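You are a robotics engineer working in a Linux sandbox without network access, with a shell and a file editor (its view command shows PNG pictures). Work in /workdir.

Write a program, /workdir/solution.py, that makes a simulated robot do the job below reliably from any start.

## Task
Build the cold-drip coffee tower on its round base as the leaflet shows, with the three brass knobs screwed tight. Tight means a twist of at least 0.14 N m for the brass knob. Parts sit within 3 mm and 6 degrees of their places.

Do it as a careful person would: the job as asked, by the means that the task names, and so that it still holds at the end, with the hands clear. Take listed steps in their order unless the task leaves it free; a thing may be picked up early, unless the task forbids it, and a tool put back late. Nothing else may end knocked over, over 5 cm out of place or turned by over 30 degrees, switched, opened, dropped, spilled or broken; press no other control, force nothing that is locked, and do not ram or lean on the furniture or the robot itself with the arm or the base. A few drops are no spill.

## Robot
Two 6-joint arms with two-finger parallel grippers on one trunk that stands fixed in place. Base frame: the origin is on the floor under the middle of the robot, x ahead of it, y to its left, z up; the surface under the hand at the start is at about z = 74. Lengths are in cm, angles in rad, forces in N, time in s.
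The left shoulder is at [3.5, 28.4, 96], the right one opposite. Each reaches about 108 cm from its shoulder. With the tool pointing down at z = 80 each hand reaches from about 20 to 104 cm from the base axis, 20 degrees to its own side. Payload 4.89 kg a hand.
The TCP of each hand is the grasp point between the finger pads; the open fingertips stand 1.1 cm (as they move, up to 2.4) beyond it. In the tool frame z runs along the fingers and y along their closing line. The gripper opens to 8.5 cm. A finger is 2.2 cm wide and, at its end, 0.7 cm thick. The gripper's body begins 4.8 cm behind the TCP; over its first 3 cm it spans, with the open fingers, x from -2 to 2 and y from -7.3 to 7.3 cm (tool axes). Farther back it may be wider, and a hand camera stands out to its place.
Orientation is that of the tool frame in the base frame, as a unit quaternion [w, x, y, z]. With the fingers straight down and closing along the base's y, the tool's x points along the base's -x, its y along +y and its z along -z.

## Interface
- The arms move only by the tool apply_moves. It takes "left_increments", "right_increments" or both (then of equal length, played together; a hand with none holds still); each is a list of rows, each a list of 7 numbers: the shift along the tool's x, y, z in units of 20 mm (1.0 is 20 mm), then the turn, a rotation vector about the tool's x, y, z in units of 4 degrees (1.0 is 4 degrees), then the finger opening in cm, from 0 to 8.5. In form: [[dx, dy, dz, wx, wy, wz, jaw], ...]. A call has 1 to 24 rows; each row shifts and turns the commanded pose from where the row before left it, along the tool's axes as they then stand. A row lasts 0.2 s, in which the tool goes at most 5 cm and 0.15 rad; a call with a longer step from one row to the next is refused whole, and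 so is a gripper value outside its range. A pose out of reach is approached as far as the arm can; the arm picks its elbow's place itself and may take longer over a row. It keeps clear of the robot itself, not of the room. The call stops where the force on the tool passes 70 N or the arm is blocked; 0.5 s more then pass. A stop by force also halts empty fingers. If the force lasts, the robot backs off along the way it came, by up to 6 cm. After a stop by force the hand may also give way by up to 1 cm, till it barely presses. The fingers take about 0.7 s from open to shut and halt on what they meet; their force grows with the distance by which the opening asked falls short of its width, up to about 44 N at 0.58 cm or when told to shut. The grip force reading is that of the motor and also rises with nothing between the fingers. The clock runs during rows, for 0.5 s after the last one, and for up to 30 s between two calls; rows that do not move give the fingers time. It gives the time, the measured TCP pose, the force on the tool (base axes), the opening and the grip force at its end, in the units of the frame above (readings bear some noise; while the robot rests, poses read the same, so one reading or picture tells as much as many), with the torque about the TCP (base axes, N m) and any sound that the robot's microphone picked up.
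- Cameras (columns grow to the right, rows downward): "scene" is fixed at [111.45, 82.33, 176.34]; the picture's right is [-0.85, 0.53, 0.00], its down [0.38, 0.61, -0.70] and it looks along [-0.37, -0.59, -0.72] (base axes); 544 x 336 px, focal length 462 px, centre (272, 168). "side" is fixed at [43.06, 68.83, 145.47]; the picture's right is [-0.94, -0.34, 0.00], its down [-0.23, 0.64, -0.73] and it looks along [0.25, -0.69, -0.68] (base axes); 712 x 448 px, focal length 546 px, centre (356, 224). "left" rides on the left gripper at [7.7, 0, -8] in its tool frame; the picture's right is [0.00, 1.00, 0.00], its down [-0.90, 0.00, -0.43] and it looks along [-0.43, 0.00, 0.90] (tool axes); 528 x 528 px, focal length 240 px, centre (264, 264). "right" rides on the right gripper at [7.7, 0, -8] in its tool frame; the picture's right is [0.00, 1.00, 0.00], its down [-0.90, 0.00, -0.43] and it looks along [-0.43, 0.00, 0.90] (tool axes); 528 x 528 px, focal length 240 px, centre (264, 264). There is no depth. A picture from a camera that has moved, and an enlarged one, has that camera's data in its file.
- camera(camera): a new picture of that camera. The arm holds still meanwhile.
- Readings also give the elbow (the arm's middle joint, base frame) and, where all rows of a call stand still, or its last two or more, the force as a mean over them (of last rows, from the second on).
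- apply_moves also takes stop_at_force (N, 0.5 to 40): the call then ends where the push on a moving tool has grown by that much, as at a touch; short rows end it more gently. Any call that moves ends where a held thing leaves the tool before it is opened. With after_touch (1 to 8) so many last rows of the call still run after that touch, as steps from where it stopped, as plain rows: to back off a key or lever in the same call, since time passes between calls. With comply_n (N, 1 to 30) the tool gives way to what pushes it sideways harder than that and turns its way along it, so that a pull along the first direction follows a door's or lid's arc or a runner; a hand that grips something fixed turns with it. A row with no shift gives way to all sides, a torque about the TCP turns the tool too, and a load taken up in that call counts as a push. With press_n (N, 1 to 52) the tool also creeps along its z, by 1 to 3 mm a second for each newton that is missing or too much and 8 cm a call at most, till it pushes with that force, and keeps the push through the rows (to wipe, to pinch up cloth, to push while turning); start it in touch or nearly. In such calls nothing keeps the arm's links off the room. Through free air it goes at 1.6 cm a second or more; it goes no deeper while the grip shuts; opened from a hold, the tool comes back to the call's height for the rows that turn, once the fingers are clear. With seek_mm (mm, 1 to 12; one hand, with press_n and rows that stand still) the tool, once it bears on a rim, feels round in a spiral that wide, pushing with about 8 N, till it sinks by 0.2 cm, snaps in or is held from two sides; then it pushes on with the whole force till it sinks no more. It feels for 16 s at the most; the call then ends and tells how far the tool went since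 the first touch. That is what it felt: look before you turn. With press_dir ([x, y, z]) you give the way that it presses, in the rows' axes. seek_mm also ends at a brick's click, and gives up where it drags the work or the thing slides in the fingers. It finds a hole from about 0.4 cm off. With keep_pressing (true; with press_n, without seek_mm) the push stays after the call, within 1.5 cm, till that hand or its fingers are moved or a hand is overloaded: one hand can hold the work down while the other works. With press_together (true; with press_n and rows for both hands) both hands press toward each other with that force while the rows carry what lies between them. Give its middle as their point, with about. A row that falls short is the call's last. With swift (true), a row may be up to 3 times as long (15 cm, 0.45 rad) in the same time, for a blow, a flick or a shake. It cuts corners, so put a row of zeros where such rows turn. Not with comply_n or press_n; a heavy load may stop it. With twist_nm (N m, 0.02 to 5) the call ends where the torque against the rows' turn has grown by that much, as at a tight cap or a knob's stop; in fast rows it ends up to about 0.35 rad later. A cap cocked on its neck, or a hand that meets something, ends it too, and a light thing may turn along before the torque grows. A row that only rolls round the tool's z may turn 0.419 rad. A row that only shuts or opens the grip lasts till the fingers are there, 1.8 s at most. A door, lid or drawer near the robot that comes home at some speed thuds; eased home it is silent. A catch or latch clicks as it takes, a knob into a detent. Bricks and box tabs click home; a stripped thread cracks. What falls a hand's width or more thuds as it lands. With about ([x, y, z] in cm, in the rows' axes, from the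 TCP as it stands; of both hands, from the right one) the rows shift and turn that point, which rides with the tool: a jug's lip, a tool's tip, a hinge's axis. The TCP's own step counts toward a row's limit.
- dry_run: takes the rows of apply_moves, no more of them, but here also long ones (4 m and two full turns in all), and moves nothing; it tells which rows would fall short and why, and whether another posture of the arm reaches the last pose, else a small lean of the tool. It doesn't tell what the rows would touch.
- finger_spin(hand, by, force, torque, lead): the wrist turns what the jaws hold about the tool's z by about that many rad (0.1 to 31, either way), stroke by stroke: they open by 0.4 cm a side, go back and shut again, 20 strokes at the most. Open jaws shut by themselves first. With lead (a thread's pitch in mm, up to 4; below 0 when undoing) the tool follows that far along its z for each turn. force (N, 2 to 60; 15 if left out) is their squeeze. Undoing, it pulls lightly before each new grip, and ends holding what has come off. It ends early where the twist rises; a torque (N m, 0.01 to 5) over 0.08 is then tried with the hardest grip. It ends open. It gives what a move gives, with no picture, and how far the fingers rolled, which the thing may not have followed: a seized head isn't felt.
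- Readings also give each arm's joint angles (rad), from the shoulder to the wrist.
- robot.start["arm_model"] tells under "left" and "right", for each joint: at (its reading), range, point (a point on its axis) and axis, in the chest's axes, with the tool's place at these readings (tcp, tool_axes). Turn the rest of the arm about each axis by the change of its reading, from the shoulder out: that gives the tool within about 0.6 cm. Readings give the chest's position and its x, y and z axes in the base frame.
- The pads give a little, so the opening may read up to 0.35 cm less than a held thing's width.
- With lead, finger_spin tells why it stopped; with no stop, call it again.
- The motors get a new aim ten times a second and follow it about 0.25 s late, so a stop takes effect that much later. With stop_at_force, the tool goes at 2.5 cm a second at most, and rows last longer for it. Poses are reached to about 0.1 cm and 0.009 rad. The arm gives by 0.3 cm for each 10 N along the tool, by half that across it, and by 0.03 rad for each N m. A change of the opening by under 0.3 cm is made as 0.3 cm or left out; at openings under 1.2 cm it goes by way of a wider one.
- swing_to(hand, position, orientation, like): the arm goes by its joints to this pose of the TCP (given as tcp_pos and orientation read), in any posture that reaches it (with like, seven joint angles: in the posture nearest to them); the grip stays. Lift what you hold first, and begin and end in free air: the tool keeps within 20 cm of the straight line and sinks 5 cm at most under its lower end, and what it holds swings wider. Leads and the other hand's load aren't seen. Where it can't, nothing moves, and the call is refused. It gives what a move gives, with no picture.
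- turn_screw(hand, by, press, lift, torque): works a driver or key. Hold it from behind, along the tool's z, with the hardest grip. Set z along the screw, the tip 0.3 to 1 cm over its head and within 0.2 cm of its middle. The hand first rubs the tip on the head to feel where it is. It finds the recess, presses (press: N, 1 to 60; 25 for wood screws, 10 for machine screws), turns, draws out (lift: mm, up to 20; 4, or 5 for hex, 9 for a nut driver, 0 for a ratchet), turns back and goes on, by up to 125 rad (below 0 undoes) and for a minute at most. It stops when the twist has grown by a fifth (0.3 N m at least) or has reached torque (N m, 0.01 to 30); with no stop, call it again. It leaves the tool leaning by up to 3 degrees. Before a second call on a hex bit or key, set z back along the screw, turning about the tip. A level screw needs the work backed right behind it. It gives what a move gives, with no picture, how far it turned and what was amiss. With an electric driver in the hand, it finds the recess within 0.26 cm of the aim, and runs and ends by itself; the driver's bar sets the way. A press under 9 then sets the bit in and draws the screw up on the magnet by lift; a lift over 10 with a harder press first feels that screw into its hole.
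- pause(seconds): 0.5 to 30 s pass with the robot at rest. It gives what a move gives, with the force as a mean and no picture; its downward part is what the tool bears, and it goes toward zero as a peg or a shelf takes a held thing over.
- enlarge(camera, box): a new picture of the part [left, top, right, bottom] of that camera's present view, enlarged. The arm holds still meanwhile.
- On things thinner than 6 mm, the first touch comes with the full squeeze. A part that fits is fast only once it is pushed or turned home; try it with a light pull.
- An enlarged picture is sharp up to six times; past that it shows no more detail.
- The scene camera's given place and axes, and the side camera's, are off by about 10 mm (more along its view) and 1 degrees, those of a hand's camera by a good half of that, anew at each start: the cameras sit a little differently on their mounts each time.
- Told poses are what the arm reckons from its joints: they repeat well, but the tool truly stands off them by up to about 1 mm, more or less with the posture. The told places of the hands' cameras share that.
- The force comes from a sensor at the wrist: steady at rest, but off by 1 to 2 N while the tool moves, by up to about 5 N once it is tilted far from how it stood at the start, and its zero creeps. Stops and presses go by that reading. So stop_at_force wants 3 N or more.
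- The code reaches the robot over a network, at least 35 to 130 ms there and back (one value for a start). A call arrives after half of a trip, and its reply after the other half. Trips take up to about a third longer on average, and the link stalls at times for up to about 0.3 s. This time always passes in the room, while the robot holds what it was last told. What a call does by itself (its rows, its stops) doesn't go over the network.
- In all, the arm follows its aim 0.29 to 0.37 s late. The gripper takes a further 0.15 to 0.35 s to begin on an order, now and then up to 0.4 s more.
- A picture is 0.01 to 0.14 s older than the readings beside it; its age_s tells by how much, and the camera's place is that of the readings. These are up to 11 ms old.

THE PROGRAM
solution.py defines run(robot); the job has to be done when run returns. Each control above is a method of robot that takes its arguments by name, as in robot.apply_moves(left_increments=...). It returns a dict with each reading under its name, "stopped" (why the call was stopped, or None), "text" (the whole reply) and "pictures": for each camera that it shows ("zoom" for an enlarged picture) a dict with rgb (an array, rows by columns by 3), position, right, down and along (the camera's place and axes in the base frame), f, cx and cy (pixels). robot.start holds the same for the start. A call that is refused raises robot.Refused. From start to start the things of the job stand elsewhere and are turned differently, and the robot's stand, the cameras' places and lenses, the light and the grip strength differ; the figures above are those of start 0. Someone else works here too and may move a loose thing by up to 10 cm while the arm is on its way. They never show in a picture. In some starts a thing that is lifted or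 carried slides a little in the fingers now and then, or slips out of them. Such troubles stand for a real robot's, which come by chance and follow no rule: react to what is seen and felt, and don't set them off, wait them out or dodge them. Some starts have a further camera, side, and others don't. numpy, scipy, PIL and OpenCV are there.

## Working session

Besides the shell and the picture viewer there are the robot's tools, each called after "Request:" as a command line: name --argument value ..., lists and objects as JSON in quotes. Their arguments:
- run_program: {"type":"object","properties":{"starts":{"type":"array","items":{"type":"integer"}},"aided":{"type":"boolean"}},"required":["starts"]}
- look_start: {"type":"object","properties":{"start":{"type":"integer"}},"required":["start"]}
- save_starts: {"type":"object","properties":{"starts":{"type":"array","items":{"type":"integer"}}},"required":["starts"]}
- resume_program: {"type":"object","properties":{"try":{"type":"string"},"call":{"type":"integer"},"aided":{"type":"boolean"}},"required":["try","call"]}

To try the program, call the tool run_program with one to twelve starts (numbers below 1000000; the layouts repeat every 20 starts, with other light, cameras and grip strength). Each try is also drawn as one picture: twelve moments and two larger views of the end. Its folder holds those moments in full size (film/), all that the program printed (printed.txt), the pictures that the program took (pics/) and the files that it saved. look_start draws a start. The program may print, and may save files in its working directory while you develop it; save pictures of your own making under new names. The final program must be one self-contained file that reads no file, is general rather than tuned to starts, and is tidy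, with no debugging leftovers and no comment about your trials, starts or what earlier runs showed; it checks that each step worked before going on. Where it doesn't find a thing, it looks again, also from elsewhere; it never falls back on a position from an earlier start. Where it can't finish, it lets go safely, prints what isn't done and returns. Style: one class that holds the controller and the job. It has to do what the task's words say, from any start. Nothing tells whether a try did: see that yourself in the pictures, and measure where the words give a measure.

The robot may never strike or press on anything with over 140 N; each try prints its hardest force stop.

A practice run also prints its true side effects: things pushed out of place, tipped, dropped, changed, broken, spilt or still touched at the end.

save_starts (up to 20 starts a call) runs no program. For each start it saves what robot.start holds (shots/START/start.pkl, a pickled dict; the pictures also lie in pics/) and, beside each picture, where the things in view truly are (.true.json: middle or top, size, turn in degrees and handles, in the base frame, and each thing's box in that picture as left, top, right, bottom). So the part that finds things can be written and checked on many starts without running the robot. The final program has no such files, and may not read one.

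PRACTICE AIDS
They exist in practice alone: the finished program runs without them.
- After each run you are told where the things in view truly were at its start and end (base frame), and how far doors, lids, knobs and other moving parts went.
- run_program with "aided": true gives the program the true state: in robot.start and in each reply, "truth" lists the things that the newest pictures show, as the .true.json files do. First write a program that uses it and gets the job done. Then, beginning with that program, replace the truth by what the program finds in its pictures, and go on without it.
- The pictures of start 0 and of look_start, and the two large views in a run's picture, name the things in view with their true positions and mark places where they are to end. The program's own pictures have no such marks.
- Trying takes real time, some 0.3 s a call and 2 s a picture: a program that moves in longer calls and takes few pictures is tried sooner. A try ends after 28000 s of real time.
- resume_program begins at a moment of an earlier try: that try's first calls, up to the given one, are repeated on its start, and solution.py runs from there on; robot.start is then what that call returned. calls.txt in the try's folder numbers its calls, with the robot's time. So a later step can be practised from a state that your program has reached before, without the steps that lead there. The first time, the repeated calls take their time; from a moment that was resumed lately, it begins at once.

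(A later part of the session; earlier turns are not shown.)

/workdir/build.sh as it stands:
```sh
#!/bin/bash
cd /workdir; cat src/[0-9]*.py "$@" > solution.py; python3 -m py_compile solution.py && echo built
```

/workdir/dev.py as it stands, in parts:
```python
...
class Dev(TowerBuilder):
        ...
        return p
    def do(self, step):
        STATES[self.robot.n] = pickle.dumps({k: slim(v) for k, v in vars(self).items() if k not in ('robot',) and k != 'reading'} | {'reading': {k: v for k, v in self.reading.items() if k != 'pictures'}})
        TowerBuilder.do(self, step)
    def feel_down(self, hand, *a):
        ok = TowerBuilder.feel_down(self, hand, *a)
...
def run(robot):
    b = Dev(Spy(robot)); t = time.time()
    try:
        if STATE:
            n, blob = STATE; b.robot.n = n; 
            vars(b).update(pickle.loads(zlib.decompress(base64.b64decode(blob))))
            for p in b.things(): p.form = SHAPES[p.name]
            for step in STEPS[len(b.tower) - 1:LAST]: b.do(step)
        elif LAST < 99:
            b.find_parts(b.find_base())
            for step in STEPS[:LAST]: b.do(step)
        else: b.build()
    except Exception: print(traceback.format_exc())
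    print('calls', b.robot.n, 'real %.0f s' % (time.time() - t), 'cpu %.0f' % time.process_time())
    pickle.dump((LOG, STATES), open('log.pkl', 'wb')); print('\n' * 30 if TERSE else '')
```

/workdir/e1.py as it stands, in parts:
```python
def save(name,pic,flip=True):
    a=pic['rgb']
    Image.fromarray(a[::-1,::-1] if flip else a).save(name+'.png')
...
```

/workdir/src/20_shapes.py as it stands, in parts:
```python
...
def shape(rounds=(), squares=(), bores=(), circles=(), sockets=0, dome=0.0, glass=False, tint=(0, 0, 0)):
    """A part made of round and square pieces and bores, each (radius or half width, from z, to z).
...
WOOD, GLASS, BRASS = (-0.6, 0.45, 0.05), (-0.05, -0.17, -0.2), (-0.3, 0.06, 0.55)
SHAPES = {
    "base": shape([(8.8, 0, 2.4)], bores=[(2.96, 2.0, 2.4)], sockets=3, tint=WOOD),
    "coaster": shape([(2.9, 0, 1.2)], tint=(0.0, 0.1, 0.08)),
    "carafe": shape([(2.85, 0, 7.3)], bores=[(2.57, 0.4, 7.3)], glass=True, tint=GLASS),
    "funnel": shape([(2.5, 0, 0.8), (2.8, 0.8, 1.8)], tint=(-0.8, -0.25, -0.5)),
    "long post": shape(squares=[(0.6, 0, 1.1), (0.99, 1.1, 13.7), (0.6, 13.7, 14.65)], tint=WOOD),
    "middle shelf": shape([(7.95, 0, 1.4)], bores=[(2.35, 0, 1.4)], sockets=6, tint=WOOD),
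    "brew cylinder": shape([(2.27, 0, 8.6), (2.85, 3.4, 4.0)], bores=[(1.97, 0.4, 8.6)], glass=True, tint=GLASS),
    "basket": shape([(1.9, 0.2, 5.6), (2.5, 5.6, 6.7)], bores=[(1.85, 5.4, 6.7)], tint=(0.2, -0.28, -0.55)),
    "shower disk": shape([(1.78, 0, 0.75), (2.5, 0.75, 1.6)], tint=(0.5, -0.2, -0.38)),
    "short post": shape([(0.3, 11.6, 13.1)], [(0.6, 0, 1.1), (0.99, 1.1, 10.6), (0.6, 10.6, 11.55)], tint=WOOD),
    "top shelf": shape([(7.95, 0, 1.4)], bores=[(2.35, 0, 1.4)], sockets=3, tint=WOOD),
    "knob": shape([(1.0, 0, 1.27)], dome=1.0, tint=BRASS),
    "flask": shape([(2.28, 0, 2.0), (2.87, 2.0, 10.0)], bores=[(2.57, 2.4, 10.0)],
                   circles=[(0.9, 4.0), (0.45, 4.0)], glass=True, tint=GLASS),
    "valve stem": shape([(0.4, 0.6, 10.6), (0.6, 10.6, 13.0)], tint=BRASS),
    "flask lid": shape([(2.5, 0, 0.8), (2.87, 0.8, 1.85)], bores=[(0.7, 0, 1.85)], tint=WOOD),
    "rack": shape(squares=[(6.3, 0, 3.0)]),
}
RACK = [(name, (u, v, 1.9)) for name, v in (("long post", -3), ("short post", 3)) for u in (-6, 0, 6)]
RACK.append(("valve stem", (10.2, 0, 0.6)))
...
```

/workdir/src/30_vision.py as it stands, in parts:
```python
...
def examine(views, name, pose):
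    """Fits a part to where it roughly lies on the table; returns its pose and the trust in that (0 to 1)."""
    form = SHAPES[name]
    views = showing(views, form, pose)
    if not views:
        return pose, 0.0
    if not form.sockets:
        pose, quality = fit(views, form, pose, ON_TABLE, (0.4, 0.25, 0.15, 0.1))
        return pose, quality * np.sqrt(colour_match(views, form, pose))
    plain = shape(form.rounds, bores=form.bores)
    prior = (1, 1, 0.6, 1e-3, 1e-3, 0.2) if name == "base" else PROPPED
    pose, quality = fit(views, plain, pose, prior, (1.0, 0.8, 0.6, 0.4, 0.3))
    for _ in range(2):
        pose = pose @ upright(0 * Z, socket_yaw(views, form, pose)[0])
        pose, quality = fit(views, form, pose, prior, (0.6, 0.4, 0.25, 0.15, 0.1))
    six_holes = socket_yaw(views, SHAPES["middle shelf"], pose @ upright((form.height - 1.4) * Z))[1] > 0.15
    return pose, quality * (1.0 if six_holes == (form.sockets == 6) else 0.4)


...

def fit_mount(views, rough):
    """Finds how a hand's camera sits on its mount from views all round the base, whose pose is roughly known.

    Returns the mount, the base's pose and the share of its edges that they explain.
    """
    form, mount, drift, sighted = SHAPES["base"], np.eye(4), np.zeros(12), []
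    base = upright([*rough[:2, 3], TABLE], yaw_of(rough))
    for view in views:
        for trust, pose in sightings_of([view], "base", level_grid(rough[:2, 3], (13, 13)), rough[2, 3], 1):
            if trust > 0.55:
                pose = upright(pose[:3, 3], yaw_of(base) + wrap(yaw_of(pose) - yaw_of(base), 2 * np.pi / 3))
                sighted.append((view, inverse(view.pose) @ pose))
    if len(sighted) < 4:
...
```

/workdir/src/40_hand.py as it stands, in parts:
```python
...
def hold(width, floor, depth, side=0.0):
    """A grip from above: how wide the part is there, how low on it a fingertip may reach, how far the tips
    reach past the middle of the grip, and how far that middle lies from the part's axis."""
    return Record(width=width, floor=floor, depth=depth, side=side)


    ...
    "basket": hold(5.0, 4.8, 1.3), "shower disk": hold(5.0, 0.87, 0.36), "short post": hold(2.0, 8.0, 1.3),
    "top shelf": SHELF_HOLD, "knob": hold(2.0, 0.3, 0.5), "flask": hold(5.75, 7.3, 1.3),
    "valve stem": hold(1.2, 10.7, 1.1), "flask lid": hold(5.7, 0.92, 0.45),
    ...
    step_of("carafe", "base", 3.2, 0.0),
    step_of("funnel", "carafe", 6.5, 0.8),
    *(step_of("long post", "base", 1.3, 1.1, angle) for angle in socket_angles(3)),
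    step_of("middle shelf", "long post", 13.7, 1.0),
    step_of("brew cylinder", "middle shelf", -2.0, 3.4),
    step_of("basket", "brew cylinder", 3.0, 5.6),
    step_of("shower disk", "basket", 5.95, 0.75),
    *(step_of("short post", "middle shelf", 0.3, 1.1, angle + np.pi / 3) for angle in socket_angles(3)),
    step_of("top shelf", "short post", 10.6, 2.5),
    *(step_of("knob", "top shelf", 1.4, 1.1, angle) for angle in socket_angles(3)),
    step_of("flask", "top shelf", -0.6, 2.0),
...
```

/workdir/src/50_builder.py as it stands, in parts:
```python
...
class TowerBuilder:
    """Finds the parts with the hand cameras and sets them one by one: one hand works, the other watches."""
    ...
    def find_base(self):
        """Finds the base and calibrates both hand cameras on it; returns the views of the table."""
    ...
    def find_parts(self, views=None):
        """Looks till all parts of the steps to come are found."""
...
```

```bash
cd /workdir; python3 - <<'E'
import re
p='src/20_shapes.py'; s=open(p).read()
a=s.index('SHAPES = {'); b=s.index('RACK = [')
s=s[:a]+'''SHAPES = {
    "base": shape([(8.8, 0, 2.4)], bores=[(2.97, 2.0, 2.4)], sockets=3, tint=WOOD),
    "coaster": shape([(2.91, 0, 1.2)], tint=(0.0, 0.1, 0.08)),
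    "carafe": shape([(2.89, 0, 7.3)], bores=[(2.58, 0.4, 7.3)], glass=True, tint=GLASS),
    "funnel": shape([(2.5, 0, 0.8), (2.86, 0.8, 1.85)], tint=(-0.8, -0.25, -0.5)),
    "long post": shape(squares=[(0.6, 0, 1.1), (0.97, 1.1, 13.62), (0.6, 13.62, 14.6)], tint=WOOD),
    "middle shelf": shape([(7.97, 0, 1.38)], bores=[(2.37, 0, 1.38)], sockets=6, tint=WOOD),
    "brew cylinder": shape([(2.29, 0, 8.5), (2.9, 3.55, 4.1)], bores=[(1.99, 0.4, 8.5)], glass=True, tint=GLASS),
    "basket": shape([(1.9, 0.2, 5.6), (2.5, 5.6, 6.7)], bores=[(1.85, 5.4, 6.7)], tint=(0.2, -0.28, -0.55)),
    "shower disk": shape([(1.74, 0, 0.75), (2.5, 0.75, 1.58)], tint=(0.5, -0.2, -0.38)),
    "short post": shape([(0.3, 11.6, 13.05)], [(0.6, 0, 1.1), (0.97, 1.1, 10.6), (0.6, 10.6, 11.55)], tint=WOOD),
    "top shelf": shape([(7.97, 0, 1.38)], bores=[(2.37, 0, 1.38)], sockets=3, tint=WOOD),
    "knob": shape([(1.03, 0, 1.28)], dome=1.03, tint=BRASS),
    "flask": shape([(2.28, 0, 2.0), (2.87, 2.0, 10.0)], bores=[(2.57, 2.4, 10.0)],
                   circles=[(0.9, 4.0), (0.45, 4.0)], glass=True, tint=GLASS),
    "valve stem": shape([(0.4, 0.6, 10.6), (0.6, 10.6, 13.0)], tint=BRASS),
    "flask lid": shape([(2.5, 0, 0.8), (2.87, 0.8, 1.85)], bores=[(0.7, 0, 1.85)], tint=WOOD),
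    "rack": shape(squares=[(6.3, 0, 3.0)]),
}
'''+s[b:]
open(p,'w').write(s)
p='src/40_hand.py'; s=open(p).read()
s=s.replace('"carafe", 6.5, 0.8','"carafe", 6.55, 0.8').replace('"long post", 13.7, 1.0','"long post", 13.6, 1.0').replace('"middle shelf", -2.0, 3.4','"middle shelf", -2.17, 3.55').replace('"brew cylinder", 3.0, 5.6','"brew cylinder", 3.0, 5.6').replace('"basket", 5.95, 0.75','"basket", 5.97, 0.75').replace('"top shelf", 1.4, 1.1, angle','"top shelf", 1.4, 1.05, angle')
s=s.replace('"knob": hold(2.0,','"knob": hold(2.06,')
open(p,'w').write(s)
p='src/30_vision.py'; s=open(p).read()
s=s.replace("(form.height - 1.4) * Z))[1]","(form.height - 1.38) * Z))[1]").replace("\n\n\n\ndef fit_mount","\n\n\ndef fit_mount")
open(p,'w').write(s)
p='dev.py'; s=open(p).read()
s=s.replace("""    def do(self, step):
        STATES[self.robot.n] = pickle""","""    def save(self):
        STATES[self.robot.n] = pickle""").replace("""        TowerBuilder.do(self, step)
""","""    def do(self, step):
        self.save(); TowerBuilder.do(self, step)
""").replace("""            b.find_parts(b.find_base())
""","""            b.find_parts(b.find_base()); b.save()
""")
open(p,'w').write(s)
E
echo "LAST=0; TERSE=True" > /tmp/o.py; ./build.sh dev.py /tmp/o.py
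```

```text
built
```

Request:
run_program --starts '[260,261,262,263,264,265,266,267,268,269]'

```text
start 260: the program ran to its end; ended at 110 s after 42 calls; force stops 0; side effects: none; picture: runs/014_start260/film.png
truly, at the start (base frame, cm): tower base middle [72.4, -3.4, 75.2], turned -90.0 degrees; long post middle [65.2, 27.7, 83.2], turned -112.0 degrees; long post middle [62.9, 22.1, 83.2], turned -112.0 degrees; long post middle [60.7, 16.5, 83.2], turned -112.0 degrees; short post middle [59.6, 29.9, 82.4], turned -112.0 degrees; short post middle [57.3, 24.4, 82.4], turned -112.0 degrees; short post middle [55.1, 18.8, 82.4], turned -112.0 degrees; middle shelf middle [87.1, 33.2, 75.7], turned 97.0 degrees; top shelf middle [84.6, -24.0, 75.9], turned -5.0 degrees; cork coaster middle [86.2, 7.4, 74.6], turned 102.0 degrees; drip carafe middle [64.7, -21.1, 77.6], turned 172.0 degrees; funnel lid middle [56.3, -18.1, 74.9], turned 104.0 degrees; brew cylinder middle [63.7, -29.2, 78.3], turned 171.0 degrees; coffee basket middle [65.5, -48.7, 77.3], turned 64.0 degrees; shower disk middle [56.4, -45.4, 74.8], turned 114.0 degrees; water flask middle [88.2, -38.7, 79.0], turned 33.0 degrees
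truly, at the end (base frame, cm): tower base middle [72.4, -3.4, 75.2], turned -90.0 degrees; long post middle [65.2, 27.7, 83.2], turned -112.0 degrees; long post middle [62.9, 22.1, 83.2], turned -112.0 degrees; long post middle [60.7, 16.5, 83.2], turned -112.0 degrees; short post middle [59.6, 29.9, 82.4], turned -112.0 degrees; short post middle [57.3, 24.4, 82.4], turned -112.0 degrees; short post middle [55.1, 18.8, 82.4], turned -112.0 degrees; middle shelf middle [87.1, 33.2, 75.7], turned 97.0 degrees; top shelf middle [84.6, -24.0, 75.9], turned -5.0 degrees; cork coaster middle [86.2, 7.4, 74.6], turned 102.0 degrees; drip carafe middle [64.7, -21.1, 77.6], turned 172.0 degrees; funnel lid middle [56.3, -18.1, 74.9], turned 104.0 degrees; brew cylinder middle [63.7, -29.2, 78.3], turned 171.0 degrees; coffee basket middle [65.5, -48.7, 77.3], turned 64.0 degrees; shower disk middle [56.4, -45.4, 74.8], turned 114.0 degrees; water flask middle [88.2, -38.7, 79.0], turned 33.0 degrees
calib left [72.43 -3.4  74.  ] 0.80
calib right [72.43 -3.35 74.  ] 0.77
identify [3, 5, 7, 9, 11, 13] long [62.9 22.1]0.70 long [60.6 16.5]0.69 long [65.2 27.6]0.67 short[57.3 24.3]0.67 short[55.1 18.8]0.66 short[59.6 29.9]0.63 middl[87.2 33.1]0.63 showe[ 56.3 -45.4]0.58 top s[ 84.4 -24.1]0.54 funne[ 56.3 -18. ]0.53 coast[86.2  7.4]0.52 flask[ 68.2 -40. ]0.49 baske[ 65.5 -48.7]0.40 knob[56.  -0.7]0.40 caraf[ 64.6 -21.1]0.37 knob[ 59.  -11.1]0.35 valve[64.  32.6]0.33 brew [ 63.7 -29.2]0.33 MISSING ['knob', 'flask'] [('knob', array([76., 12.]), np.float64(0.29)), ('knob', array([77., 12.]), np.float64(0.22)), ('flask', array([ 88., -39.]), np.float64(0.18))]
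identify [34, 36] knob[76.6 11.9]0.79 MISSING ['flask'] [('flask', array([80.,  8.]), np.float64(0.05)), ('flask', array([82., 11.]), np.float64(0.05)), ('flask', array([80., 13.]), np.float64(0.04))]
identify [40, 42] flask[ 88.3 -38.7]0.54 MISSING [] []
calls 42 real 159 s cpu 26

start 261: the program ran to its end; ended at 155 s after 67 calls; force stops 0; side effects: none; picture: runs/014_start261/film.png
truly, at the start (base frame, cm): tower base middle [66.4, -1.9, 75.2], turned -103.0 degrees; long post middle [63.7, 31.9, 83.2], turned -102.0 degrees; long post middle [62.4, 26.1, 83.2], turned -102.0 degrees; long post middle [61.2, 20.2, 83.2], turned -102.0 degrees; short post middle [57.8, 33.2, 82.4], turned -102.0 degrees; short post middle [56.6, 27.3, 82.4], turned -102.0 degrees; short post middle [55.3, 21.5, 82.4], turned -102.0 degrees; middle shelf middle [76.2, 26.2, 76.3], turned -105.0 degrees; top shelf middle [75.2, -30.1, 76.0], turned -104.0 degrees; cork coaster middle [83.5, 6.0, 74.6], turned -46.0 degrees; drip carafe middle [51.9, -2.8, 77.6], turned -94.0 degrees; funnel lid middle [45.3, -11.2, 74.9], turned 49.0 degrees; brew cylinder middle [52.3, -24.9, 78.3], turned 99.0 degrees; coffee basket middle [43.0, -23.5, 77.3], turned -117.0 degrees; shower disk middle [62.3, -40.9, 74.8], turned 44.0 degrees; water flask middle [47.6, -33.0, 79.0], turned 163.0 degrees
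truly, at the end (base frame, cm): tower base middle [66.4, -1.9, 75.2], turned -103.0 degrees; long post middle [63.7, 31.9, 83.2], turned -102.0 degrees; long post middle [62.4, 26.1, 83.2], turned -102.0 degrees; long post middle [61.2, 20.2, 83.2], turned -102.0 degrees; short post middle [57.8, 33.2, 82.4], turned -102.0 degrees; short post middle [56.6, 27.3, 82.4], turned -102.0 degrees; short post middle [55.3, 21.5, 82.4], turned -102.0 degrees; middle shelf middle [76.2, 26.2, 76.3], turned -105.0 degrees; top shelf middle [75.2, -30.1, 76.0], turned -104.0 degrees; cork coaster middle [83.5, 6.0, 74.6], turned -46.0 degrees; drip carafe middle [51.9, -2.8, 77.6], turned -94.0 degrees; funnel lid middle [45.3, -11.2, 74.9], turned 49.0 degrees; brew cylinder middle [52.3, -24.9, 78.3], turned 99.0 degrees; coffee basket middle [43.0, -23.5, 77.3], turned -117.0 degrees; shower disk middle [62.3, -40.9, 74.8], turned 44.0 degrees; water flask middle [47.6, -33.0, 79.0], turned 163.0 degrees
calib left [66.45 -1.86 74.  ] 0.79
calib right [66.38 -1.94 74.  ] 0.82
identify [3, 5, 7, 9, 11, 13] top s[ 75.1 -30.1]0.70 long [62.4 26.1]0.63 short[56.6 27.4]0.62 long [63.7 32. ]0.62 showe[ 62.3 -41. ]0.62 funne[ 45.3 -11.3]0.59 middl[76.3 26.2]0.59 short[57.8 33.2]0.55 baske[ 42.9 -23.7]0.54 long [61.2 20.3]0.54 flask[ 46.2 -46. ]0.51 coast[83.5  6. ]0.51 brew [ 52.3 -25. ]0.47 knob[77.6 -6.1]0.45 knob[68.1 12.7]0.44 caraf[51.8 -2.9]0.42 flask[ 47.5 -33.1]0.38 knob[83.8 -5.3]0.37 short[55.4 21. ]0.32 MISSING ['valve stem'] [('valve stem', array([62., 37.]), np.float64(0.27))]
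identify [34, 36]  MISSING ['valve stem'] []
identify [39, 41, 43, 45, 47, 49]  MISSING ['valve stem'] []
identify [52, 54, 56, 58, 60, 62]  MISSING ['valve stem'] [('valve stem', array([62., 37.]), np.float64(0.25))]
identify [65, 67]  MISSING ['valve stem'] [('valve stem', array([53., 31.]), np.float64(0.24))]
calls 67 real 217 s cpu 42

start 262: the program ran to its end; ended at 104 s after 40 calls; force stops 0; side effects: none; picture: runs/014_start262/film.png
truly, at the start (base frame, cm): tower base middle [67.5, 10.7, 75.2], turned -81.0 degrees; long post middle [59.3, 38.9, 83.2], turned -78.0 degrees; long post middle [60.5, 33.1, 83.2], turned -78.0 degrees; long post middle [61.8, 27.2, 83.2], turned -78.0 degrees; short post middle [53.4, 37.7, 82.4], turned -78.0 degrees; short post middle [54.7, 31.8, 82.4], turned -78.0 degrees; short post middle [55.9, 25.9, 82.4], turned -78.0 degrees; middle shelf middle [77.5, 42.8, 75.8], turned -86.0 degrees; top shelf middle [90.6, -18.6, 76.1], turned -53.0 degrees; cork coaster middle [85.3, -0.9, 74.6], turned 132.0 degrees; drip carafe middle [54.3, 0.7, 77.6], turned 6.0 degrees; funnel lid middle [54.9, -7.7, 74.9], turned -138.0 degrees; brew cylinder middle [70.9, -6.7, 78.3], turned 9.0 degrees; coffee basket middle [58.3, -36.4, 77.3], turned -127.0 degrees; shower disk middle [62.1, -15.7, 74.8], turned 26.0 degrees; water flask middle [67.8, -34.3, 79.0], turned -39.0 degrees
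truly, at the end (base frame, cm): tower base middle [67.5, 10.7, 75.2], turned -81.0 degrees; long post middle [59.3, 38.9, 83.2], turned -78.0 degrees; long post middle [60.5, 33.1, 83.2], turned -78.0 degrees; long post middle [61.8, 27.2, 83.2], turned -78.0 degrees; short post middle [53.4, 37.7, 82.4], turned -78.0 degrees; short post middle [54.7, 31.8, 82.4], turned -78.0 degrees; short post middle [55.9, 25.9, 82.4], turned -78.0 degrees; middle shelf middle [77.5, 42.8, 75.8], turned -86.0 degrees; top shelf middle [90.6, -18.6, 76.1], turned -53.0 degrees; cork coaster middle [85.3, -0.9, 74.6], turned 132.0 degrees; drip carafe middle [54.3, 0.7, 77.6], turned 6.0 degrees; funnel lid middle [54.9, -7.7, 74.9], turned -138.0 degrees; brew cylinder middle [70.9, -6.7, 78.3], turned 9.0 degrees; shower disk middle [62.1, -15.7, 74.8], turned 26.0 degrees; water flask middle [67.8, -34.3, 79.0], turned -39.0 degrees; valve stem middle [55.5, 42.4, 81.1], turned -78.0 degrees
calib left [67.55 10.7  74.  ] 0.83
calib right [67.41 10.8  74.  ] 0.78
identify [3, 5, 7, 9, 11, 13] middl[77.6 42.7]0.74 short[54.7 31.8]0.67 long [60.6 33.1]0.63 funne[54.8 -7.6]0.63 long [59.3 38.9]0.61 long [61.8 27.2]0.58 showe[ 62.1 -15.7]0.53 baske[ 58.2 -36.3]0.52 top s[ 90.4 -18.4]0.50 flask[ 77.1 -29.6]0.48 short[55.8 26. ]0.46 caraf[54.2  0.7]0.44 coast[85.3 -0.8]0.43 knob[48.  31.3]0.38 flask[ 67.8 -34.3]0.33 brew [70.9 -6.6]0.31 MISSING ['short post', 'knob', 'knob', 'valve stem'] [('short post', array([54., 38.]), np.float64(0.28)), ('knob', array([81., 16.]), np.float64(0.26)), ('valve stem', array([56., 42.]), np.float64(0.24))]
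identify [34, 36] short[53.5 37.7]0.79 valve[54.8 41.9]0.38 MISSING ['knob', 'knob'] [('knob', array([62., 46.]), np.float64(0.12))]
identify [38, 40] knob[80.9 15.6]0.76 knob[87.7  9.8]0.35 MISSING [] []
calls 40 real 154 s cpu 29

start 263: the program ran to its end; ended at 105 s after 40 calls; force stops 0; side effects: none; picture: runs/014_start263/film.png
truly, at the start (base frame, cm): tower base middle [72.3, -2.2, 75.2], turned -75.0 degrees; long post middle [61.4, 26.9, 83.2], turned -80.0 degrees; long post middle [62.4, 21.0, 83.2], turned -80.0 degrees; long post middle [63.5, 15.1, 83.2], turned -80.0 degrees; short post middle [55.5, 25.9, 82.4], turned -80.0 degrees; short post middle [56.5, 20.0, 82.4], turned -80.0 degrees; short post middle [57.5, 14.1, 82.4], turned -80.0 degrees; middle shelf middle [79.5, 31.2, 75.9], turned -180.0 degrees; top shelf middle [86.1, -22.7, 76.3], turned 115.0 degrees; cork coaster middle [91.6, 7.6, 74.6], turned -132.0 degrees; drip carafe middle [70.4, -20.1, 77.6], turned -67.0 degrees; funnel lid middle [71.5, -36.1, 74.9], turned -136.0 degrees; brew cylinder middle [61.8, -23.8, 78.3], turned -128.0 degrees; coffee basket middle [61.3, -37.8, 77.3], turned -162.0 degrees; shower disk middle [80.9, -50.7, 74.8], turned -22.0 degrees; water flask middle [89.2, -40.9, 79.0], turned 49.0 degrees
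truly, at the end (base frame, cm): tower base middle [72.3, -2.2, 75.2], turned -75.0 degrees; long post middle [61.4, 26.9, 83.2], turned -80.0 degrees; long post middle [62.4, 21.0, 83.2], turned -80.0 degrees; long post middle [63.5, 15.1, 83.2], turned -80.0 degrees; short post middle [55.5, 25.9, 82.4], turned -80.0 degrees; short post middle [56.5, 20.0, 82.4], turned -80.0 degrees; short post middle [57.5, 14.1, 82.4], turned -80.0 degrees; middle shelf middle [79.5, 31.2, 75.9], turned -180.0 degrees; top shelf middle [86.1, -22.7, 76.3], turned 115.0 degrees; cork coaster middle [91.6, 7.6, 74.6], turned -132.0 degrees; drip carafe middle [70.4, -20.1, 77.6], turned -67.0 degrees; funnel lid middle [71.5, -36.1, 74.9], turned -136.0 degrees; brew cylinder middle [61.8, -23.8, 78.3], turned -128.0 degrees; coffee basket middle [61.3, -37.8, 77.3], turned -162.0 degrees; shower disk middle [80.9, -50.7, 74.8], turned -22.0 degrees; water flask middle [89.2, -40.9, 79.0], turned 49.0 degrees
calib left [72.36 -2.24 74.  ] 0.82
calib right [72.4  -2.23 74.  ] 0.72
identify [3, 5, 7, 9, 11, 13] funne[ 71.5 -36.1]0.65 long [61.4 26.9]0.60 short[55.5 25.9]0.60 middl[79.5 31. ]0.55 short[57.5 14. ]0.54 short[56.4 19.9]0.52 long [62.4 21. ]0.52 long [63.4 15. ]0.52 top s[ 86.  -22.8]0.51 coast[91.6  7.5]0.46 showe[ 81.1 -50.9]0.44 knob[ 57.7 -11.5]0.43 knob[54.9  6.3]0.42 flask[ 72.8 -51.9]0.41 knob[ 62.8 -16.5]0.37 baske[ 61.4 -37.9]0.35 valve[57.9 30.4]0.34 MISSING ['carafe', 'brew cylinder', 'flask'] [('brew cylinder', array([ 62., -24.]), np.float64(0.29)), ('carafe', array([ 70., -20.]), np.float64(0.25)), ('flask', array([ 89., -41.]), np.float64(0.16))]
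identify [34, 36] caraf[ 70.5 -20.2]0.61 brew [ 62.  -23.8]0.58 MISSING ['flask'] [('flask', array([ 65., -20.]), np.float64(0.06))]
identify [38, 40] flask[ 89.2 -41. ]0.56 MISSING [] []
calls 40 real 147 s cpu 28

start 264: the program ran to its end; ended at 91 s after 37 calls; force stops 0; side effects: none; picture: runs/014_start264/film.png
truly, at the start (base frame, cm): tower base middle [71.9, 17.1, 75.2], turned -76.0 degrees; long post middle [56.8, 45.6, 83.2], turned -76.0 degrees; long post middle [58.2, 39.7, 83.2], turned -76.0 degrees; long post middle [59.7, 33.9, 83.2], turned -76.0 degrees; short post middle [51.0, 44.1, 82.4], turned -76.0 degrees; short post middle [52.4, 38.3, 82.4], turned -76.0 degrees; short post middle [53.8, 32.5, 82.4], turned -76.0 degrees; middle shelf middle [75.0, 51.0, 75.8], turned -14.0 degrees; top shelf middle [88.5, -5.9, 76.3], turned -99.0 degrees; cork coaster middle [69.4, 32.3, 74.6], turned -79.0 degrees; drip carafe middle [62.3, -3.3, 77.6], turned -90.0 degrees; funnel lid middle [59.2, 7.0, 74.9], turned -97.0 degrees; brew cylinder middle [82.0, -34.6, 78.3], turned -115.0 degrees; coffee basket middle [60.1, -11.9, 77.3], turned -76.0 degrees; shower disk middle [80.5, -25.5, 74.8], turned -62.0 degrees; water flask middle [66.6, -18.1, 79.0], turned 173.0 degrees
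truly, at the end (base frame, cm): tower base middle [71.9, 17.1, 75.2], turned -76.0 degrees; long post middle [56.8, 45.6, 83.2], turned -76.0 degrees; long post middle [58.2, 39.7, 83.2], turned -76.0 degrees; long post middle [59.7, 33.9, 83.2], turned -76.0 degrees; short post middle [51.0, 44.1, 82.4], turned -76.0 degrees; short post middle [52.4, 38.3, 82.4], turned -76.0 degrees; short post middle [53.8, 32.5, 82.4], turned -76.0 degrees; middle shelf middle [75.0, 51.0, 75.8], turned -14.0 degrees; top shelf middle [88.5, -5.9, 76.3], turned -99.0 degrees; cork coaster middle [69.4, 32.3, 74.6], turned -79.0 degrees; drip carafe middle [62.3, -3.3, 77.6], turned -90.0 degrees; funnel lid middle [59.2, 7.0, 74.9], turned -97.0 degrees; brew cylinder middle [82.0, -34.6, 78.3], turned -115.0 degrees; coffee basket middle [60.1, -11.9, 77.3], turned -76.0 degrees; shower disk middle [80.5, -25.5, 74.8], turned -62.0 degrees; water flask middle [66.6, -18.1, 79.0], turned 173.0 degrees
calib left [71.87 16.99 74.  ] 0.89
calib right [71.89 17.05 74.  ] 0.87
identify [3, 5, 7, 9, 11, 13] short[51.  44.1]0.68 short[53.9 32.4]0.64 coast[69.5 32.2]0.60 short[52.5 38.3]0.60 flask[ 68.7 -32.3]0.55 long [58.3 39.6]0.53 long [59.7 33.8]0.53 middl[75.3 50.8]0.51 top s[88.3 -6. ]0.51 showe[ 80.6 -25.6]0.50 long [56.9 45.5]0.50 funne[59.3  6.9]0.49 baske[ 60. -12.]0.48 knob[54.4 14.9]0.48 caraf[62.2 -3.4]0.45 valve[53.  48.8]0.36 knob[72.1 -2.8]0.34 flask[ 66.6 -18.2]0.33 brew [ 82.1 -34.7]0.33 MISSING ['knob'] [('knob', array([76., 32.]), np.float64(0.27)), ('knob', array([55., 53.]), np.float64(0.12))]
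identify [35, 37] knob[75.7 32.3]0.70 MISSING [] []
calls 37 real 125 s cpu 24

start 265: the program ran to its end; ended at 62 s after 32 calls; force stops 0; side effects: none; picture: runs/014_start265/film.png
truly, at the start (base frame, cm): tower base middle [58.2, -3.7, 75.2], turned -104.0 degrees; long post middle [53.7, 28.7, 83.2], turned -88.0 degrees; long post middle [53.9, 22.7, 83.2], turned -88.0 degrees; long post middle [54.2, 16.7, 83.2], turned -88.0 degrees; short post middle [47.7, 28.5, 82.4], turned -88.0 degrees; short post middle [47.9, 22.5, 82.4], turned -88.0 degrees; short post middle [48.2, 16.5, 82.4], turned -88.0 degrees; middle shelf middle [75.7, 20.6, 76.2], turned 118.0 degrees; top shelf middle [77.5, -26.4, 75.9], turned -97.0 degrees; cork coaster middle [81.5, -5.5, 74.6], turned 53.0 degrees; drip carafe middle [64.5, -41.8, 77.6], turned -119.0 degrees; funnel lid middle [49.1, -18.9, 74.9], turned -109.0 degrees; brew cylinder middle [55.1, -27.8, 78.3], turned 6.0 degrees; coffee basket middle [45.7, -36.2, 77.3], turned -106.0 degrees; shower disk middle [59.8, -56.9, 74.8], turned 96.0 degrees; water flask middle [54.4, -45.0, 79.0], turned -128.0 degrees
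truly, at the end (base frame, cm): tower base middle [58.2, -3.7, 75.2], turned -104.0 degrees; long post middle [53.7, 28.7, 83.2], turned -88.0 degrees; long post middle [53.9, 22.7, 83.2], turned -88.0 degrees; long post middle [54.2, 16.7, 83.2], turned -88.0 degrees; short post middle [47.7, 28.5, 82.4], turned -88.0 degrees; short post middle [47.9, 22.5, 82.4], turned -88.0 degrees; short post middle [48.2, 16.5, 82.4], turned -88.0 degrees; middle shelf middle [75.7, 20.6, 76.2], turned 118.0 degrees; top shelf middle [77.5, -26.4, 75.9], turned -97.0 degrees; cork coaster middle [81.5, -5.5, 74.6], turned 53.0 degrees; drip carafe middle [64.5, -41.8, 77.6], turned -119.0 degrees; funnel lid middle [49.1, -18.9, 74.9], turned -109.0 degrees; brew cylinder middle [55.1, -27.8, 78.3], turned 6.0 degrees; coffee basket middle [45.7, -36.2, 77.3], turned -106.0 degrees; shower disk middle [59.8, -56.9, 74.8], turned 96.0 degrees; water flask middle [54.4, -45.0, 79.0], turned -128.0 degrees
calib left [58.22 -3.7  74.  ] 0.87
calib right [58.22 -3.65 74.  ] 0.81
identify [3, 5, 7, 9, 11, 13] short[47.9 22.5]0.78 long [54.1 16.7]0.78 short[48.1 16.5]0.77 middl[75.7 20.4]0.73 long [53.9 22.7]0.70 short[47.7 28.5]0.68 flask[ 51.1 -56.5]0.67 funne[ 49.1 -18.8]0.67 long [53.7 28.7]0.67 knob[45.3  0.9]0.53 top s[ 77.3 -26.4]0.51 knob[45.8  9.5]0.49 showe[ 59.7 -57. ]0.49 coast[81.5 -5.6]0.49 knob[ 55.7 -19.1]0.47 valve[50.6 32.8]0.44 baske[ 45.6 -36.1]0.39 brew [ 55.1 -27.8]0.37 caraf[ 64.5 -41.9]0.35 flask[ 54.3 -44.9]0.30 MISSING [] []
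calls 32 real 123 s cpu 24

start 266: the program ran to its end; ended at 61 s after 32 calls; force stops 0; side effects: none; picture: runs/014_start266/film.png
truly, at the start (base frame, cm): tower base middle [68.2, -17.4, 75.2], turned -105.0 degrees; long post middle [65.9, 14.6, 83.2], turned -93.0 degrees; long post middle [65.6, 8.6, 83.2], turned -93.0 degrees; long post middle [65.3, 2.6, 83.2], turned -93.0 degrees; short post middle [59.9, 14.9, 82.4], turned -93.0 degrees; short post middle [59.6, 8.9, 82.4], turned -93.0 degrees; short post middle [59.3, 2.9, 82.4], turned -93.0 degrees; middle shelf middle [88.7, 5.3, 76.3], turned -126.0 degrees; top shelf middle [76.2, -45.6, 75.8], turned 136.0 degrees; cork coaster middle [85.2, -16.5, 74.6], turned 133.0 degrees; drip carafe middle [57.2, -32.9, 77.6], turned -102.0 degrees; funnel lid middle [48.8, -31.2, 74.9], turned -120.0 degrees; brew cylinder middle [56.1, -43.3, 78.3], turned -102.0 degrees; coffee basket middle [65.0, -63.3, 77.3], turned 168.0 degrees; shower disk middle [48.9, -40.8, 74.8], turned 76.0 degrees; water flask middle [58.1, -53.2, 79.0], turned -102.0 degrees
truly, at the end (base frame, cm): tower base middle [68.2, -17.4, 75.2], turned -105.0 degrees; long post middle [65.9, 14.6, 83.2], turned -93.0 degrees; long post middle [65.6, 8.6, 83.2], turned -93.0 degrees; long post middle [65.3, 2.6, 83.2], turned -93.0 degrees; short post middle [59.9, 14.9, 82.4], turned -93.0 degrees; short post middle [59.6, 8.9, 82.4], turned -93.0 degrees; short post middle [59.3, 2.9, 82.4], turned -93.0 degrees; middle shelf middle [88.7, 5.3, 76.3], turned -126.0 degrees; top shelf middle [76.2, -45.6, 75.8], turned 136.0 degrees; cork coaster middle [85.2, -16.5, 74.6], turned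 133.0 degrees; drip carafe middle [57.2, -32.9, 77.6], turned -102.0 degrees; funnel lid middle [48.8, -31.2, 74.9], turned -120.0 degrees; brew cylinder middle [56.1, -43.3, 78.3], turned -102.0 degrees; coffee basket middle [65.0, -63.3, 77.3], turned 168.0 degrees; shower disk middle [48.9, -40.8, 74.8], turned 76.0 degrees; water flask middle [58.1, -53.2, 79.0], turned -102.0 degrees
calib left [ 68.2  -17.45  74.  ] 0.84
calib right [ 68.17 -17.41  74.  ] 0.81
identify [3, 5, 7, 9, 11, 13] long [65.3  2.5]0.63 top s[ 76.1 -45.6]0.60 showe[ 48.8 -40.9]0.58 funne[ 48.8 -31.2]0.56 short[59.8 14.8]0.55 long [65.7 14.5]0.55 short[59.3  2.8]0.53 long [65.5  8.6]0.51 middl[88.8  5.4]0.49 knob[ 51.  -14.1]0.49 short[59.5  8.8]0.48 caraf[ 57.2 -33. ]0.44 coast[ 85.2 -16.5]0.44 baske[ 64.9 -63.4]0.42 brew [ 56.  -43.3]0.40 knob[ 78.5 -31.8]0.37 knob[ 54.6 -10.5]0.36 valve[63.  18.7]0.36 flask[ 58.  -53.2]0.35 flask[ 40.3 -53.3]0.33 MISSING [] []
calls 32 real 139 s cpu 26

start 267: the program ran to its end; ended at 111 s after 43 calls; force stops 0; side effects: none; picture: runs/014_start267/film.png
truly, at the start (base frame, cm): tower base middle [74.4, 3.6, 75.2], turned -96.0 degrees; long post middle [63.8, 31.2, 83.2], turned -99.0 degrees; long post middle [62.8, 25.3, 83.2], turned -99.0 degrees; long post middle [61.9, 19.4, 83.2], turned -99.0 degrees; short post middle [57.9, 32.2, 82.4], turned -99.0 degrees; short post middle [56.9, 26.3, 82.4], turned -99.0 degrees; short post middle [55.9, 20.4, 82.4], turned -99.0 degrees; middle shelf middle [87.5, 27.0, 76.3], turned -44.0 degrees; top shelf middle [80.7, -36.8, 75.6], turned 152.0 degrees; cork coaster middle [94.4, 19.1, 74.6], turned 152.0 degrees; drip carafe middle [54.0, -22.8, 77.6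], turned -168.0 degrees; funnel lid middle [56.7, -12.0, 74.9], turned 66.0 degrees; brew cylinder middle [56.8, -2.8, 78.3], turned -24.0 degrees; coffee basket middle [55.8, -32.0, 77.3], turned 14.0 degrees; shower disk middle [63.2, -40.5, 74.8], turned 48.0 degrees; water flask middle [64.0, -23.2, 79.0], turned -8.0 degrees
truly, at the end (base frame, cm): tower base middle [74.4, 3.6, 75.2], turned -96.0 degrees; long post middle [63.8, 31.2, 83.2], turned -99.0 degrees; long post middle [62.8, 25.3, 83.2], turned -99.0 degrees; long post middle [61.9, 19.4, 83.2], turned -99.0 degrees; short post middle [57.9, 32.2, 82.4], turned -99.0 degrees; short post middle [56.9, 26.3, 82.4], turned -99.0 degrees; short post middle [55.9, 20.4, 82.4], turned -99.0 degrees; middle shelf middle [87.5, 27.0, 76.3], turned -44.0 degrees; top shelf middle [80.7, -36.8, 75.6], turned 152.0 degrees; cork coaster middle [94.4, 19.1, 74.6], turned 152.0 degrees; drip carafe middle [54.0, -22.8, 77.6], turned -168.0 degrees; funnel lid middle [56.7, -12.0, 74.9], turned 66.0 degrees; brew cylinder middle [56.8, -2.8, 78.3], turned -24.0 degrees; coffee basket middle [55.8, -32.0, 77.3], turned 14.0 degrees; shower disk middle [63.2, -40.5, 74.8], turned 48.0 degrees; water flask middle [64.0, -23.2, 79.0], turned -8.0 degrees
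calib left [74.43  3.6  74.  ] 0.77
calib right [74.49  3.61 74.  ] 0.80
identify [3, 5, 7, 9, 11, 13] long [62.7 25.3]0.74 short[55.8 20.3]0.66 long [61.8 19.4]0.66 long [63.7 31.2]0.66 short[56.8 26.2]0.64 middl[87.4 27. ]0.56 top s[ 80.7 -36.8]0.55 funne[ 56.7 -12. ]0.50 baske[ 55.8 -32.1]0.44 caraf[ 54.  -22.9]0.43 knob[61.3  5.2]0.43 knob[55.3  6.5]0.43 flask[ 68.7 -13.1]0.40 brew [56.7 -2.8]0.40 showe[ 63.2 -40.7]0.38 coast[94.3 19.1]0.37 short[58.1 31.8]0.32 knob[ 75.5 -15.4]0.31 MISSING ['flask', 'valve stem'] [('valve stem', array([62., 35.]), np.float64(0.29)), ('flask', array([ 64., -23.]), np.float64(0.28)), ('flask', array([ 46., -52.]), np.float64(0.08))]
identify [34, 36] valve[61.6 35.8]0.47 MISSING ['flask'] [('flask', array([45., 44.]), np.float64(0.1)), ('flask', array([45., 41.]), np.float64(0.07)), ('flask', array([45., 37.]), np.float64(0.07))]
identify [41, 43] flask[ 64.1 -23.2]0.57 MISSING [] []
calls 43 real 161 s cpu 28

start 268: the program ran to its end; ended at 320 s after 136 calls; force stops 0; side effects: none; picture: runs/014_start268/film.png
truly, at the start (base frame, cm): tower base middle [76.6, -5.2, 75.2], turned -94.0 degrees; long post middle [70.9, 31.8, 83.2], turned -72.0 degrees; long post middle [72.8, 26.1, 83.2], turned -72.0 degrees; long post middle [74.6, 20.4, 83.2], turned -72.0 degrees; short post middle [65.2, 29.9, 82.4], turned -72.0 degrees; short post middle [67.1, 24.2, 82.4], turned -72.0 degrees; short post middle [68.9, 18.5, 82.4], turned -72.0 degrees; middle shelf middle [90.8, 15.6, 76.1], turned 48.0 degrees; top shelf middle [78.5, -34.2, 76.1], turned -63.0 degrees; cork coaster middle [88.3, 10.2, 74.6], turned -175.0 degrees; drip carafe middle [63.1, -18.6, 77.6], turned -102.0 degrees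; funnel lid middle [51.9, -37.4, 74.9], turned 133.0 degrees; brew cylinder middle [61.8, -26.6, 78.3], turned -14.0 degrees; coffee basket middle [53.6, -17.2, 77.3], turned -165.0 degrees; shower disk middle [59.5, -51.4, 74.8], turned 139.0 degrees; water flask middle [60.7, -37.6, 79.0], turned 179.0 degrees
truly, at the end (base frame, cm): tower base middle [76.6, -5.2, 75.2], turned -94.0 degrees; long post middle [70.9, 31.8, 83.2], turned -72.0 degrees; long post middle [72.8, 26.1, 83.2], turned -72.0 degrees; long post middle [74.6, 20.4, 83.2], turned -72.0 degrees; short post middle [65.2, 29.9, 82.4], turned -72.0 degrees; short post middle [67.1, 24.2, 82.4], turned -72.0 degrees; short post middle [68.9, 18.5, 82.4], turned -72.0 degrees; middle shelf middle [90.8, 15.6, 76.1], turned 48.0 degrees; top shelf middle [78.5, -34.2, 76.1], turned -63.0 degrees; cork coaster middle [88.3, 10.2, 74.6], turned -175.0 degrees; drip carafe middle [63.1, -18.6, 77.6], turned -102.0 degrees; funnel lid middle [51.9, -37.4, 74.9], turned 133.0 degrees; brew cylinder middle [61.8, -26.6, 78.3], turned -14.0 degrees; coffee basket middle [53.6, -17.2, 77.3], turned -165.0 degrees; shower disk middle [59.5, -51.4, 74.8], turned 139.0 degrees; water flask middle [60.7, -37.6, 79.0], turned 179.0 degrees
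, ('coaster', array([ 79., -52.]), np.float64(0.06))]
identify [63, 65] middl[90.6 15.6]0.92 MISSING ['coaster'] [('coaster', array([85., 29.]), np.float64(0.15)), ('coaster', array([82., 22.]), np.float64(0.13)), ('coaster', array([85.,  6.]), np.float64(0.11))]
identify [70, 72]  MISSING ['coaster'] [('coaster', array([ 90., -74.]), np.float64(0.14)), ('coaster', array([ 96., -75.]), np.float64(0.1)), ('coaster', array([ 99., -75.]), np.float64(0.1))]
   #84 apply_ {} z124.78 F[0.4, -0.8, -0.7] gap8.52  left hand out of reach, approached as far as the arm can: row 6 (row 6: joint 3 at its end (1 is at the shoulder); short by 0.5 cm and 0.0 rad)
identify [75, 77, 79, 81, 83, 85]  MISSING ['coaster'] [('coaster', array([79., 59.]), np.float64(0.14)), ('coaster', array([ 99., -59.]), np.float64(0.11)), ('coaster', array([ 81., -45.]), np.float64(0.09))]
identify [89, 91]  MISSING ['coaster'] [('coaster', array([79., 59.]), np.float64(0.15)), ('coaster', array([83., 60.]), np.float64(0.11)), ('coaster', array([79., 63.]), np.float64(0.11))]
identify [96, 98]  MISSING ['coaster'] [('coaster', array([101., -59.]), np.float64(0.12)), ('coaster', array([107., -53.]), np.float64(0.09)), ('coaster', array([ 92., -65.]), np.float64(0.08))]
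identify [100, 102]  MISSING ['coaster'] [('coaster', array([ 81., -45.]), np.float64(0.11)), ('coaster', array([ 80., -48.]), np.float64(0.06)), ('coaster', array([ 85., -43.]), np.float64(0.06))]
identify [104, 106]  MISSING ['coaster'] [('coaster', array([ 91., -68.]), np.float64(0.12)), ('coaster', array([ 93., -73.]), np.float64(0.11)), ('coaster', array([ 96., -75.]), np.float64(0.1))]
identify [110, 112, 114, 116, 118, 120]  MISSING ['coaster'] [('coaster', array([80., 59.]), np.float64(0.16)), ('coaster', array([83., 60.]), np.float64(0.13)), ('coaster', array([ 80., -45.]), np.float64(0.11))]
identify [123, 125]  MISSING ['coaster'] [('coaster', array([79., 59.]), np.float64(0.13)), ('coaster', array([88., 59.]), np.float64(0.12)), ('coaster', array([79., 64.]), np.float64(0.11))]
identify [127, 129]  MISSING ['coaster'] [('coaster', array([79., 59.]), np.float64(0.16)), ('coaster', array([80., 64.]), np.float64(0.15)), ('coaster', array([83., 63.]), np.float64(0.11))]
identify [134, 136]  MISSING ['coaster'] [('coaster', array([ 81., -45.]), np.float64(0.1)), ('coaster', array([ 80., -48.]), np.float64(0.07)), ('coaster', array([ 85., -43.]), np.float64(0.07))]
calls 136 real 302 s cpu 35

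start 269: the program ran to its end; ended at 107 s after 44 calls; force stops 0; side effects: none; picture: runs/014_start269/film.png
truly, at the start (base frame, cm): tower base middle [68.4, 7.6, 75.2], turned -92.0 degrees; long post middle [63.3, 37.6, 83.2], turned -93.0 degrees; long post middle [62.9, 31.6, 83.2], turned -93.0 degrees; long post middle [62.6, 25.6, 83.2], turned -93.0 degrees; short post middle [57.3, 38.0, 82.4], turned -93.0 degrees; short post middle [56.9, 32.0, 82.4], turned -93.0 degrees; short post middle [56.6, 26.0, 82.4], turned -93.0 degrees; middle shelf middle [76.6, 43.4, 74.7], turned -91.0 degrees; top shelf middle [85.7, -20.9, 76.3], turned 81.0 degrees; cork coaster middle [87.2, -6.9, 74.6], turned 0.0 degrees; drip carafe middle [67.8, -8.1, 77.6], turned -83.0 degrees; funnel lid middle [53.6, -15.0, 74.9], turned -127.0 degrees; brew cylinder middle [57.6, -45.4, 78.3], turned 9.0 degrees; coffee basket middle [66.1, -40.1, 77.3], turned -18.0 degrees; shower disk middle [51.1, -26.3, 74.8], turned 172.0 degrees; water flask middle [59.4, -25.9, 79.0], turned -28.0 degrees
truly, at the end (base frame, cm): tower base middle [68.4, 7.6, 75.2], turned -92.0 degrees; long post middle [63.3, 37.6, 83.2], turned -93.0 degrees; long post middle [62.9, 31.6, 83.2], turned -93.0 degrees; long post middle [62.6, 25.6, 83.2], turned -93.0 degrees; short post middle [57.3, 38.0, 82.4], turned -93.0 degrees; short post middle [56.9, 32.0, 82.4], turned -93.0 degrees; short post middle [56.6, 26.0, 82.4], turned -93.0 degrees; middle shelf middle [76.6, 43.4, 74.7], turned -91.0 degrees; top shelf middle [85.7, -20.9, 76.3], turned 81.0 degrees; cork coaster middle [87.2, -6.9, 74.6], turned 0.0 degrees; drip carafe middle [67.8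, -8.1, 77.6], turned -83.0 degrees; funnel lid middle [53.6, -15.0, 74.9], turned -127.0 degrees; brew cylinder middle [57.6, -45.4, 78.3], turned 9.0 degrees; coffee basket middle [66.1, -40.1, 77.3], turned -18.0 degrees; shower disk middle [51.1, -26.3, 74.8], turned 172.0 degrees; water flask middle [59.4, -25.9, 79.0], turned -28.0 degrees
calib left [68.32  7.62 74.  ] 0.86
calib right [68.29  7.67 74.  ] 0.89
identify [3, 5, 7, 9, 11, 13] short[56.8 32. ]0.67 long [62.5 25.7]0.67 funne[ 53.4 -14.9]0.67 middl[76.6 43.4]0.66 flask[ 54.7 -37.2]0.65 short[56.5 26. ]0.64 long [62.8 31.7]0.64 showe[ 50.9 -26.3]0.60 short[57.2 38. ]0.60 long [63.2 37.7]0.59 top s[ 85.5 -20.7]0.48 coast[87.  -6.7]0.42 baske[ 66.1 -40. ]0.38 knob[54.3  9.4]0.37 brew [ 57.5 -45.4]0.37 valve[60.5 42. ]0.37 caraf[67.7 -8. ]0.31 MISSING ['knob', 'knob', 'flask'] [('knob', array([80., -4.]), np.float64(0.29)), ('flask', array([ 59., -26.]), np.float64(0.28)), ('knob', array([88.,  4.]), np.float64(0.19))]
identify [34, 36] knob[80.2 -3.7]0.78 MISSING ['knob', 'flask'] [('flask', array([83., -1.]), np.float64(0.05)), ('flask', array([78., -9.]), np.float64(0.03)), ('flask', array([76., -6.]), np.float64(0.03))]
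identify [38, 40] flask[ 59.3 -25.8]0.55 MISSING ['knob'] [('knob', array([ 60., -22.]), np.float64(0.05)), ('knob', array([ 62., -22.]), np.float64(0.03))]
identify [42, 44] knob[87.9  4.4]0.71 MISSING [] []
calls 44 real 148 s cpu 27
```

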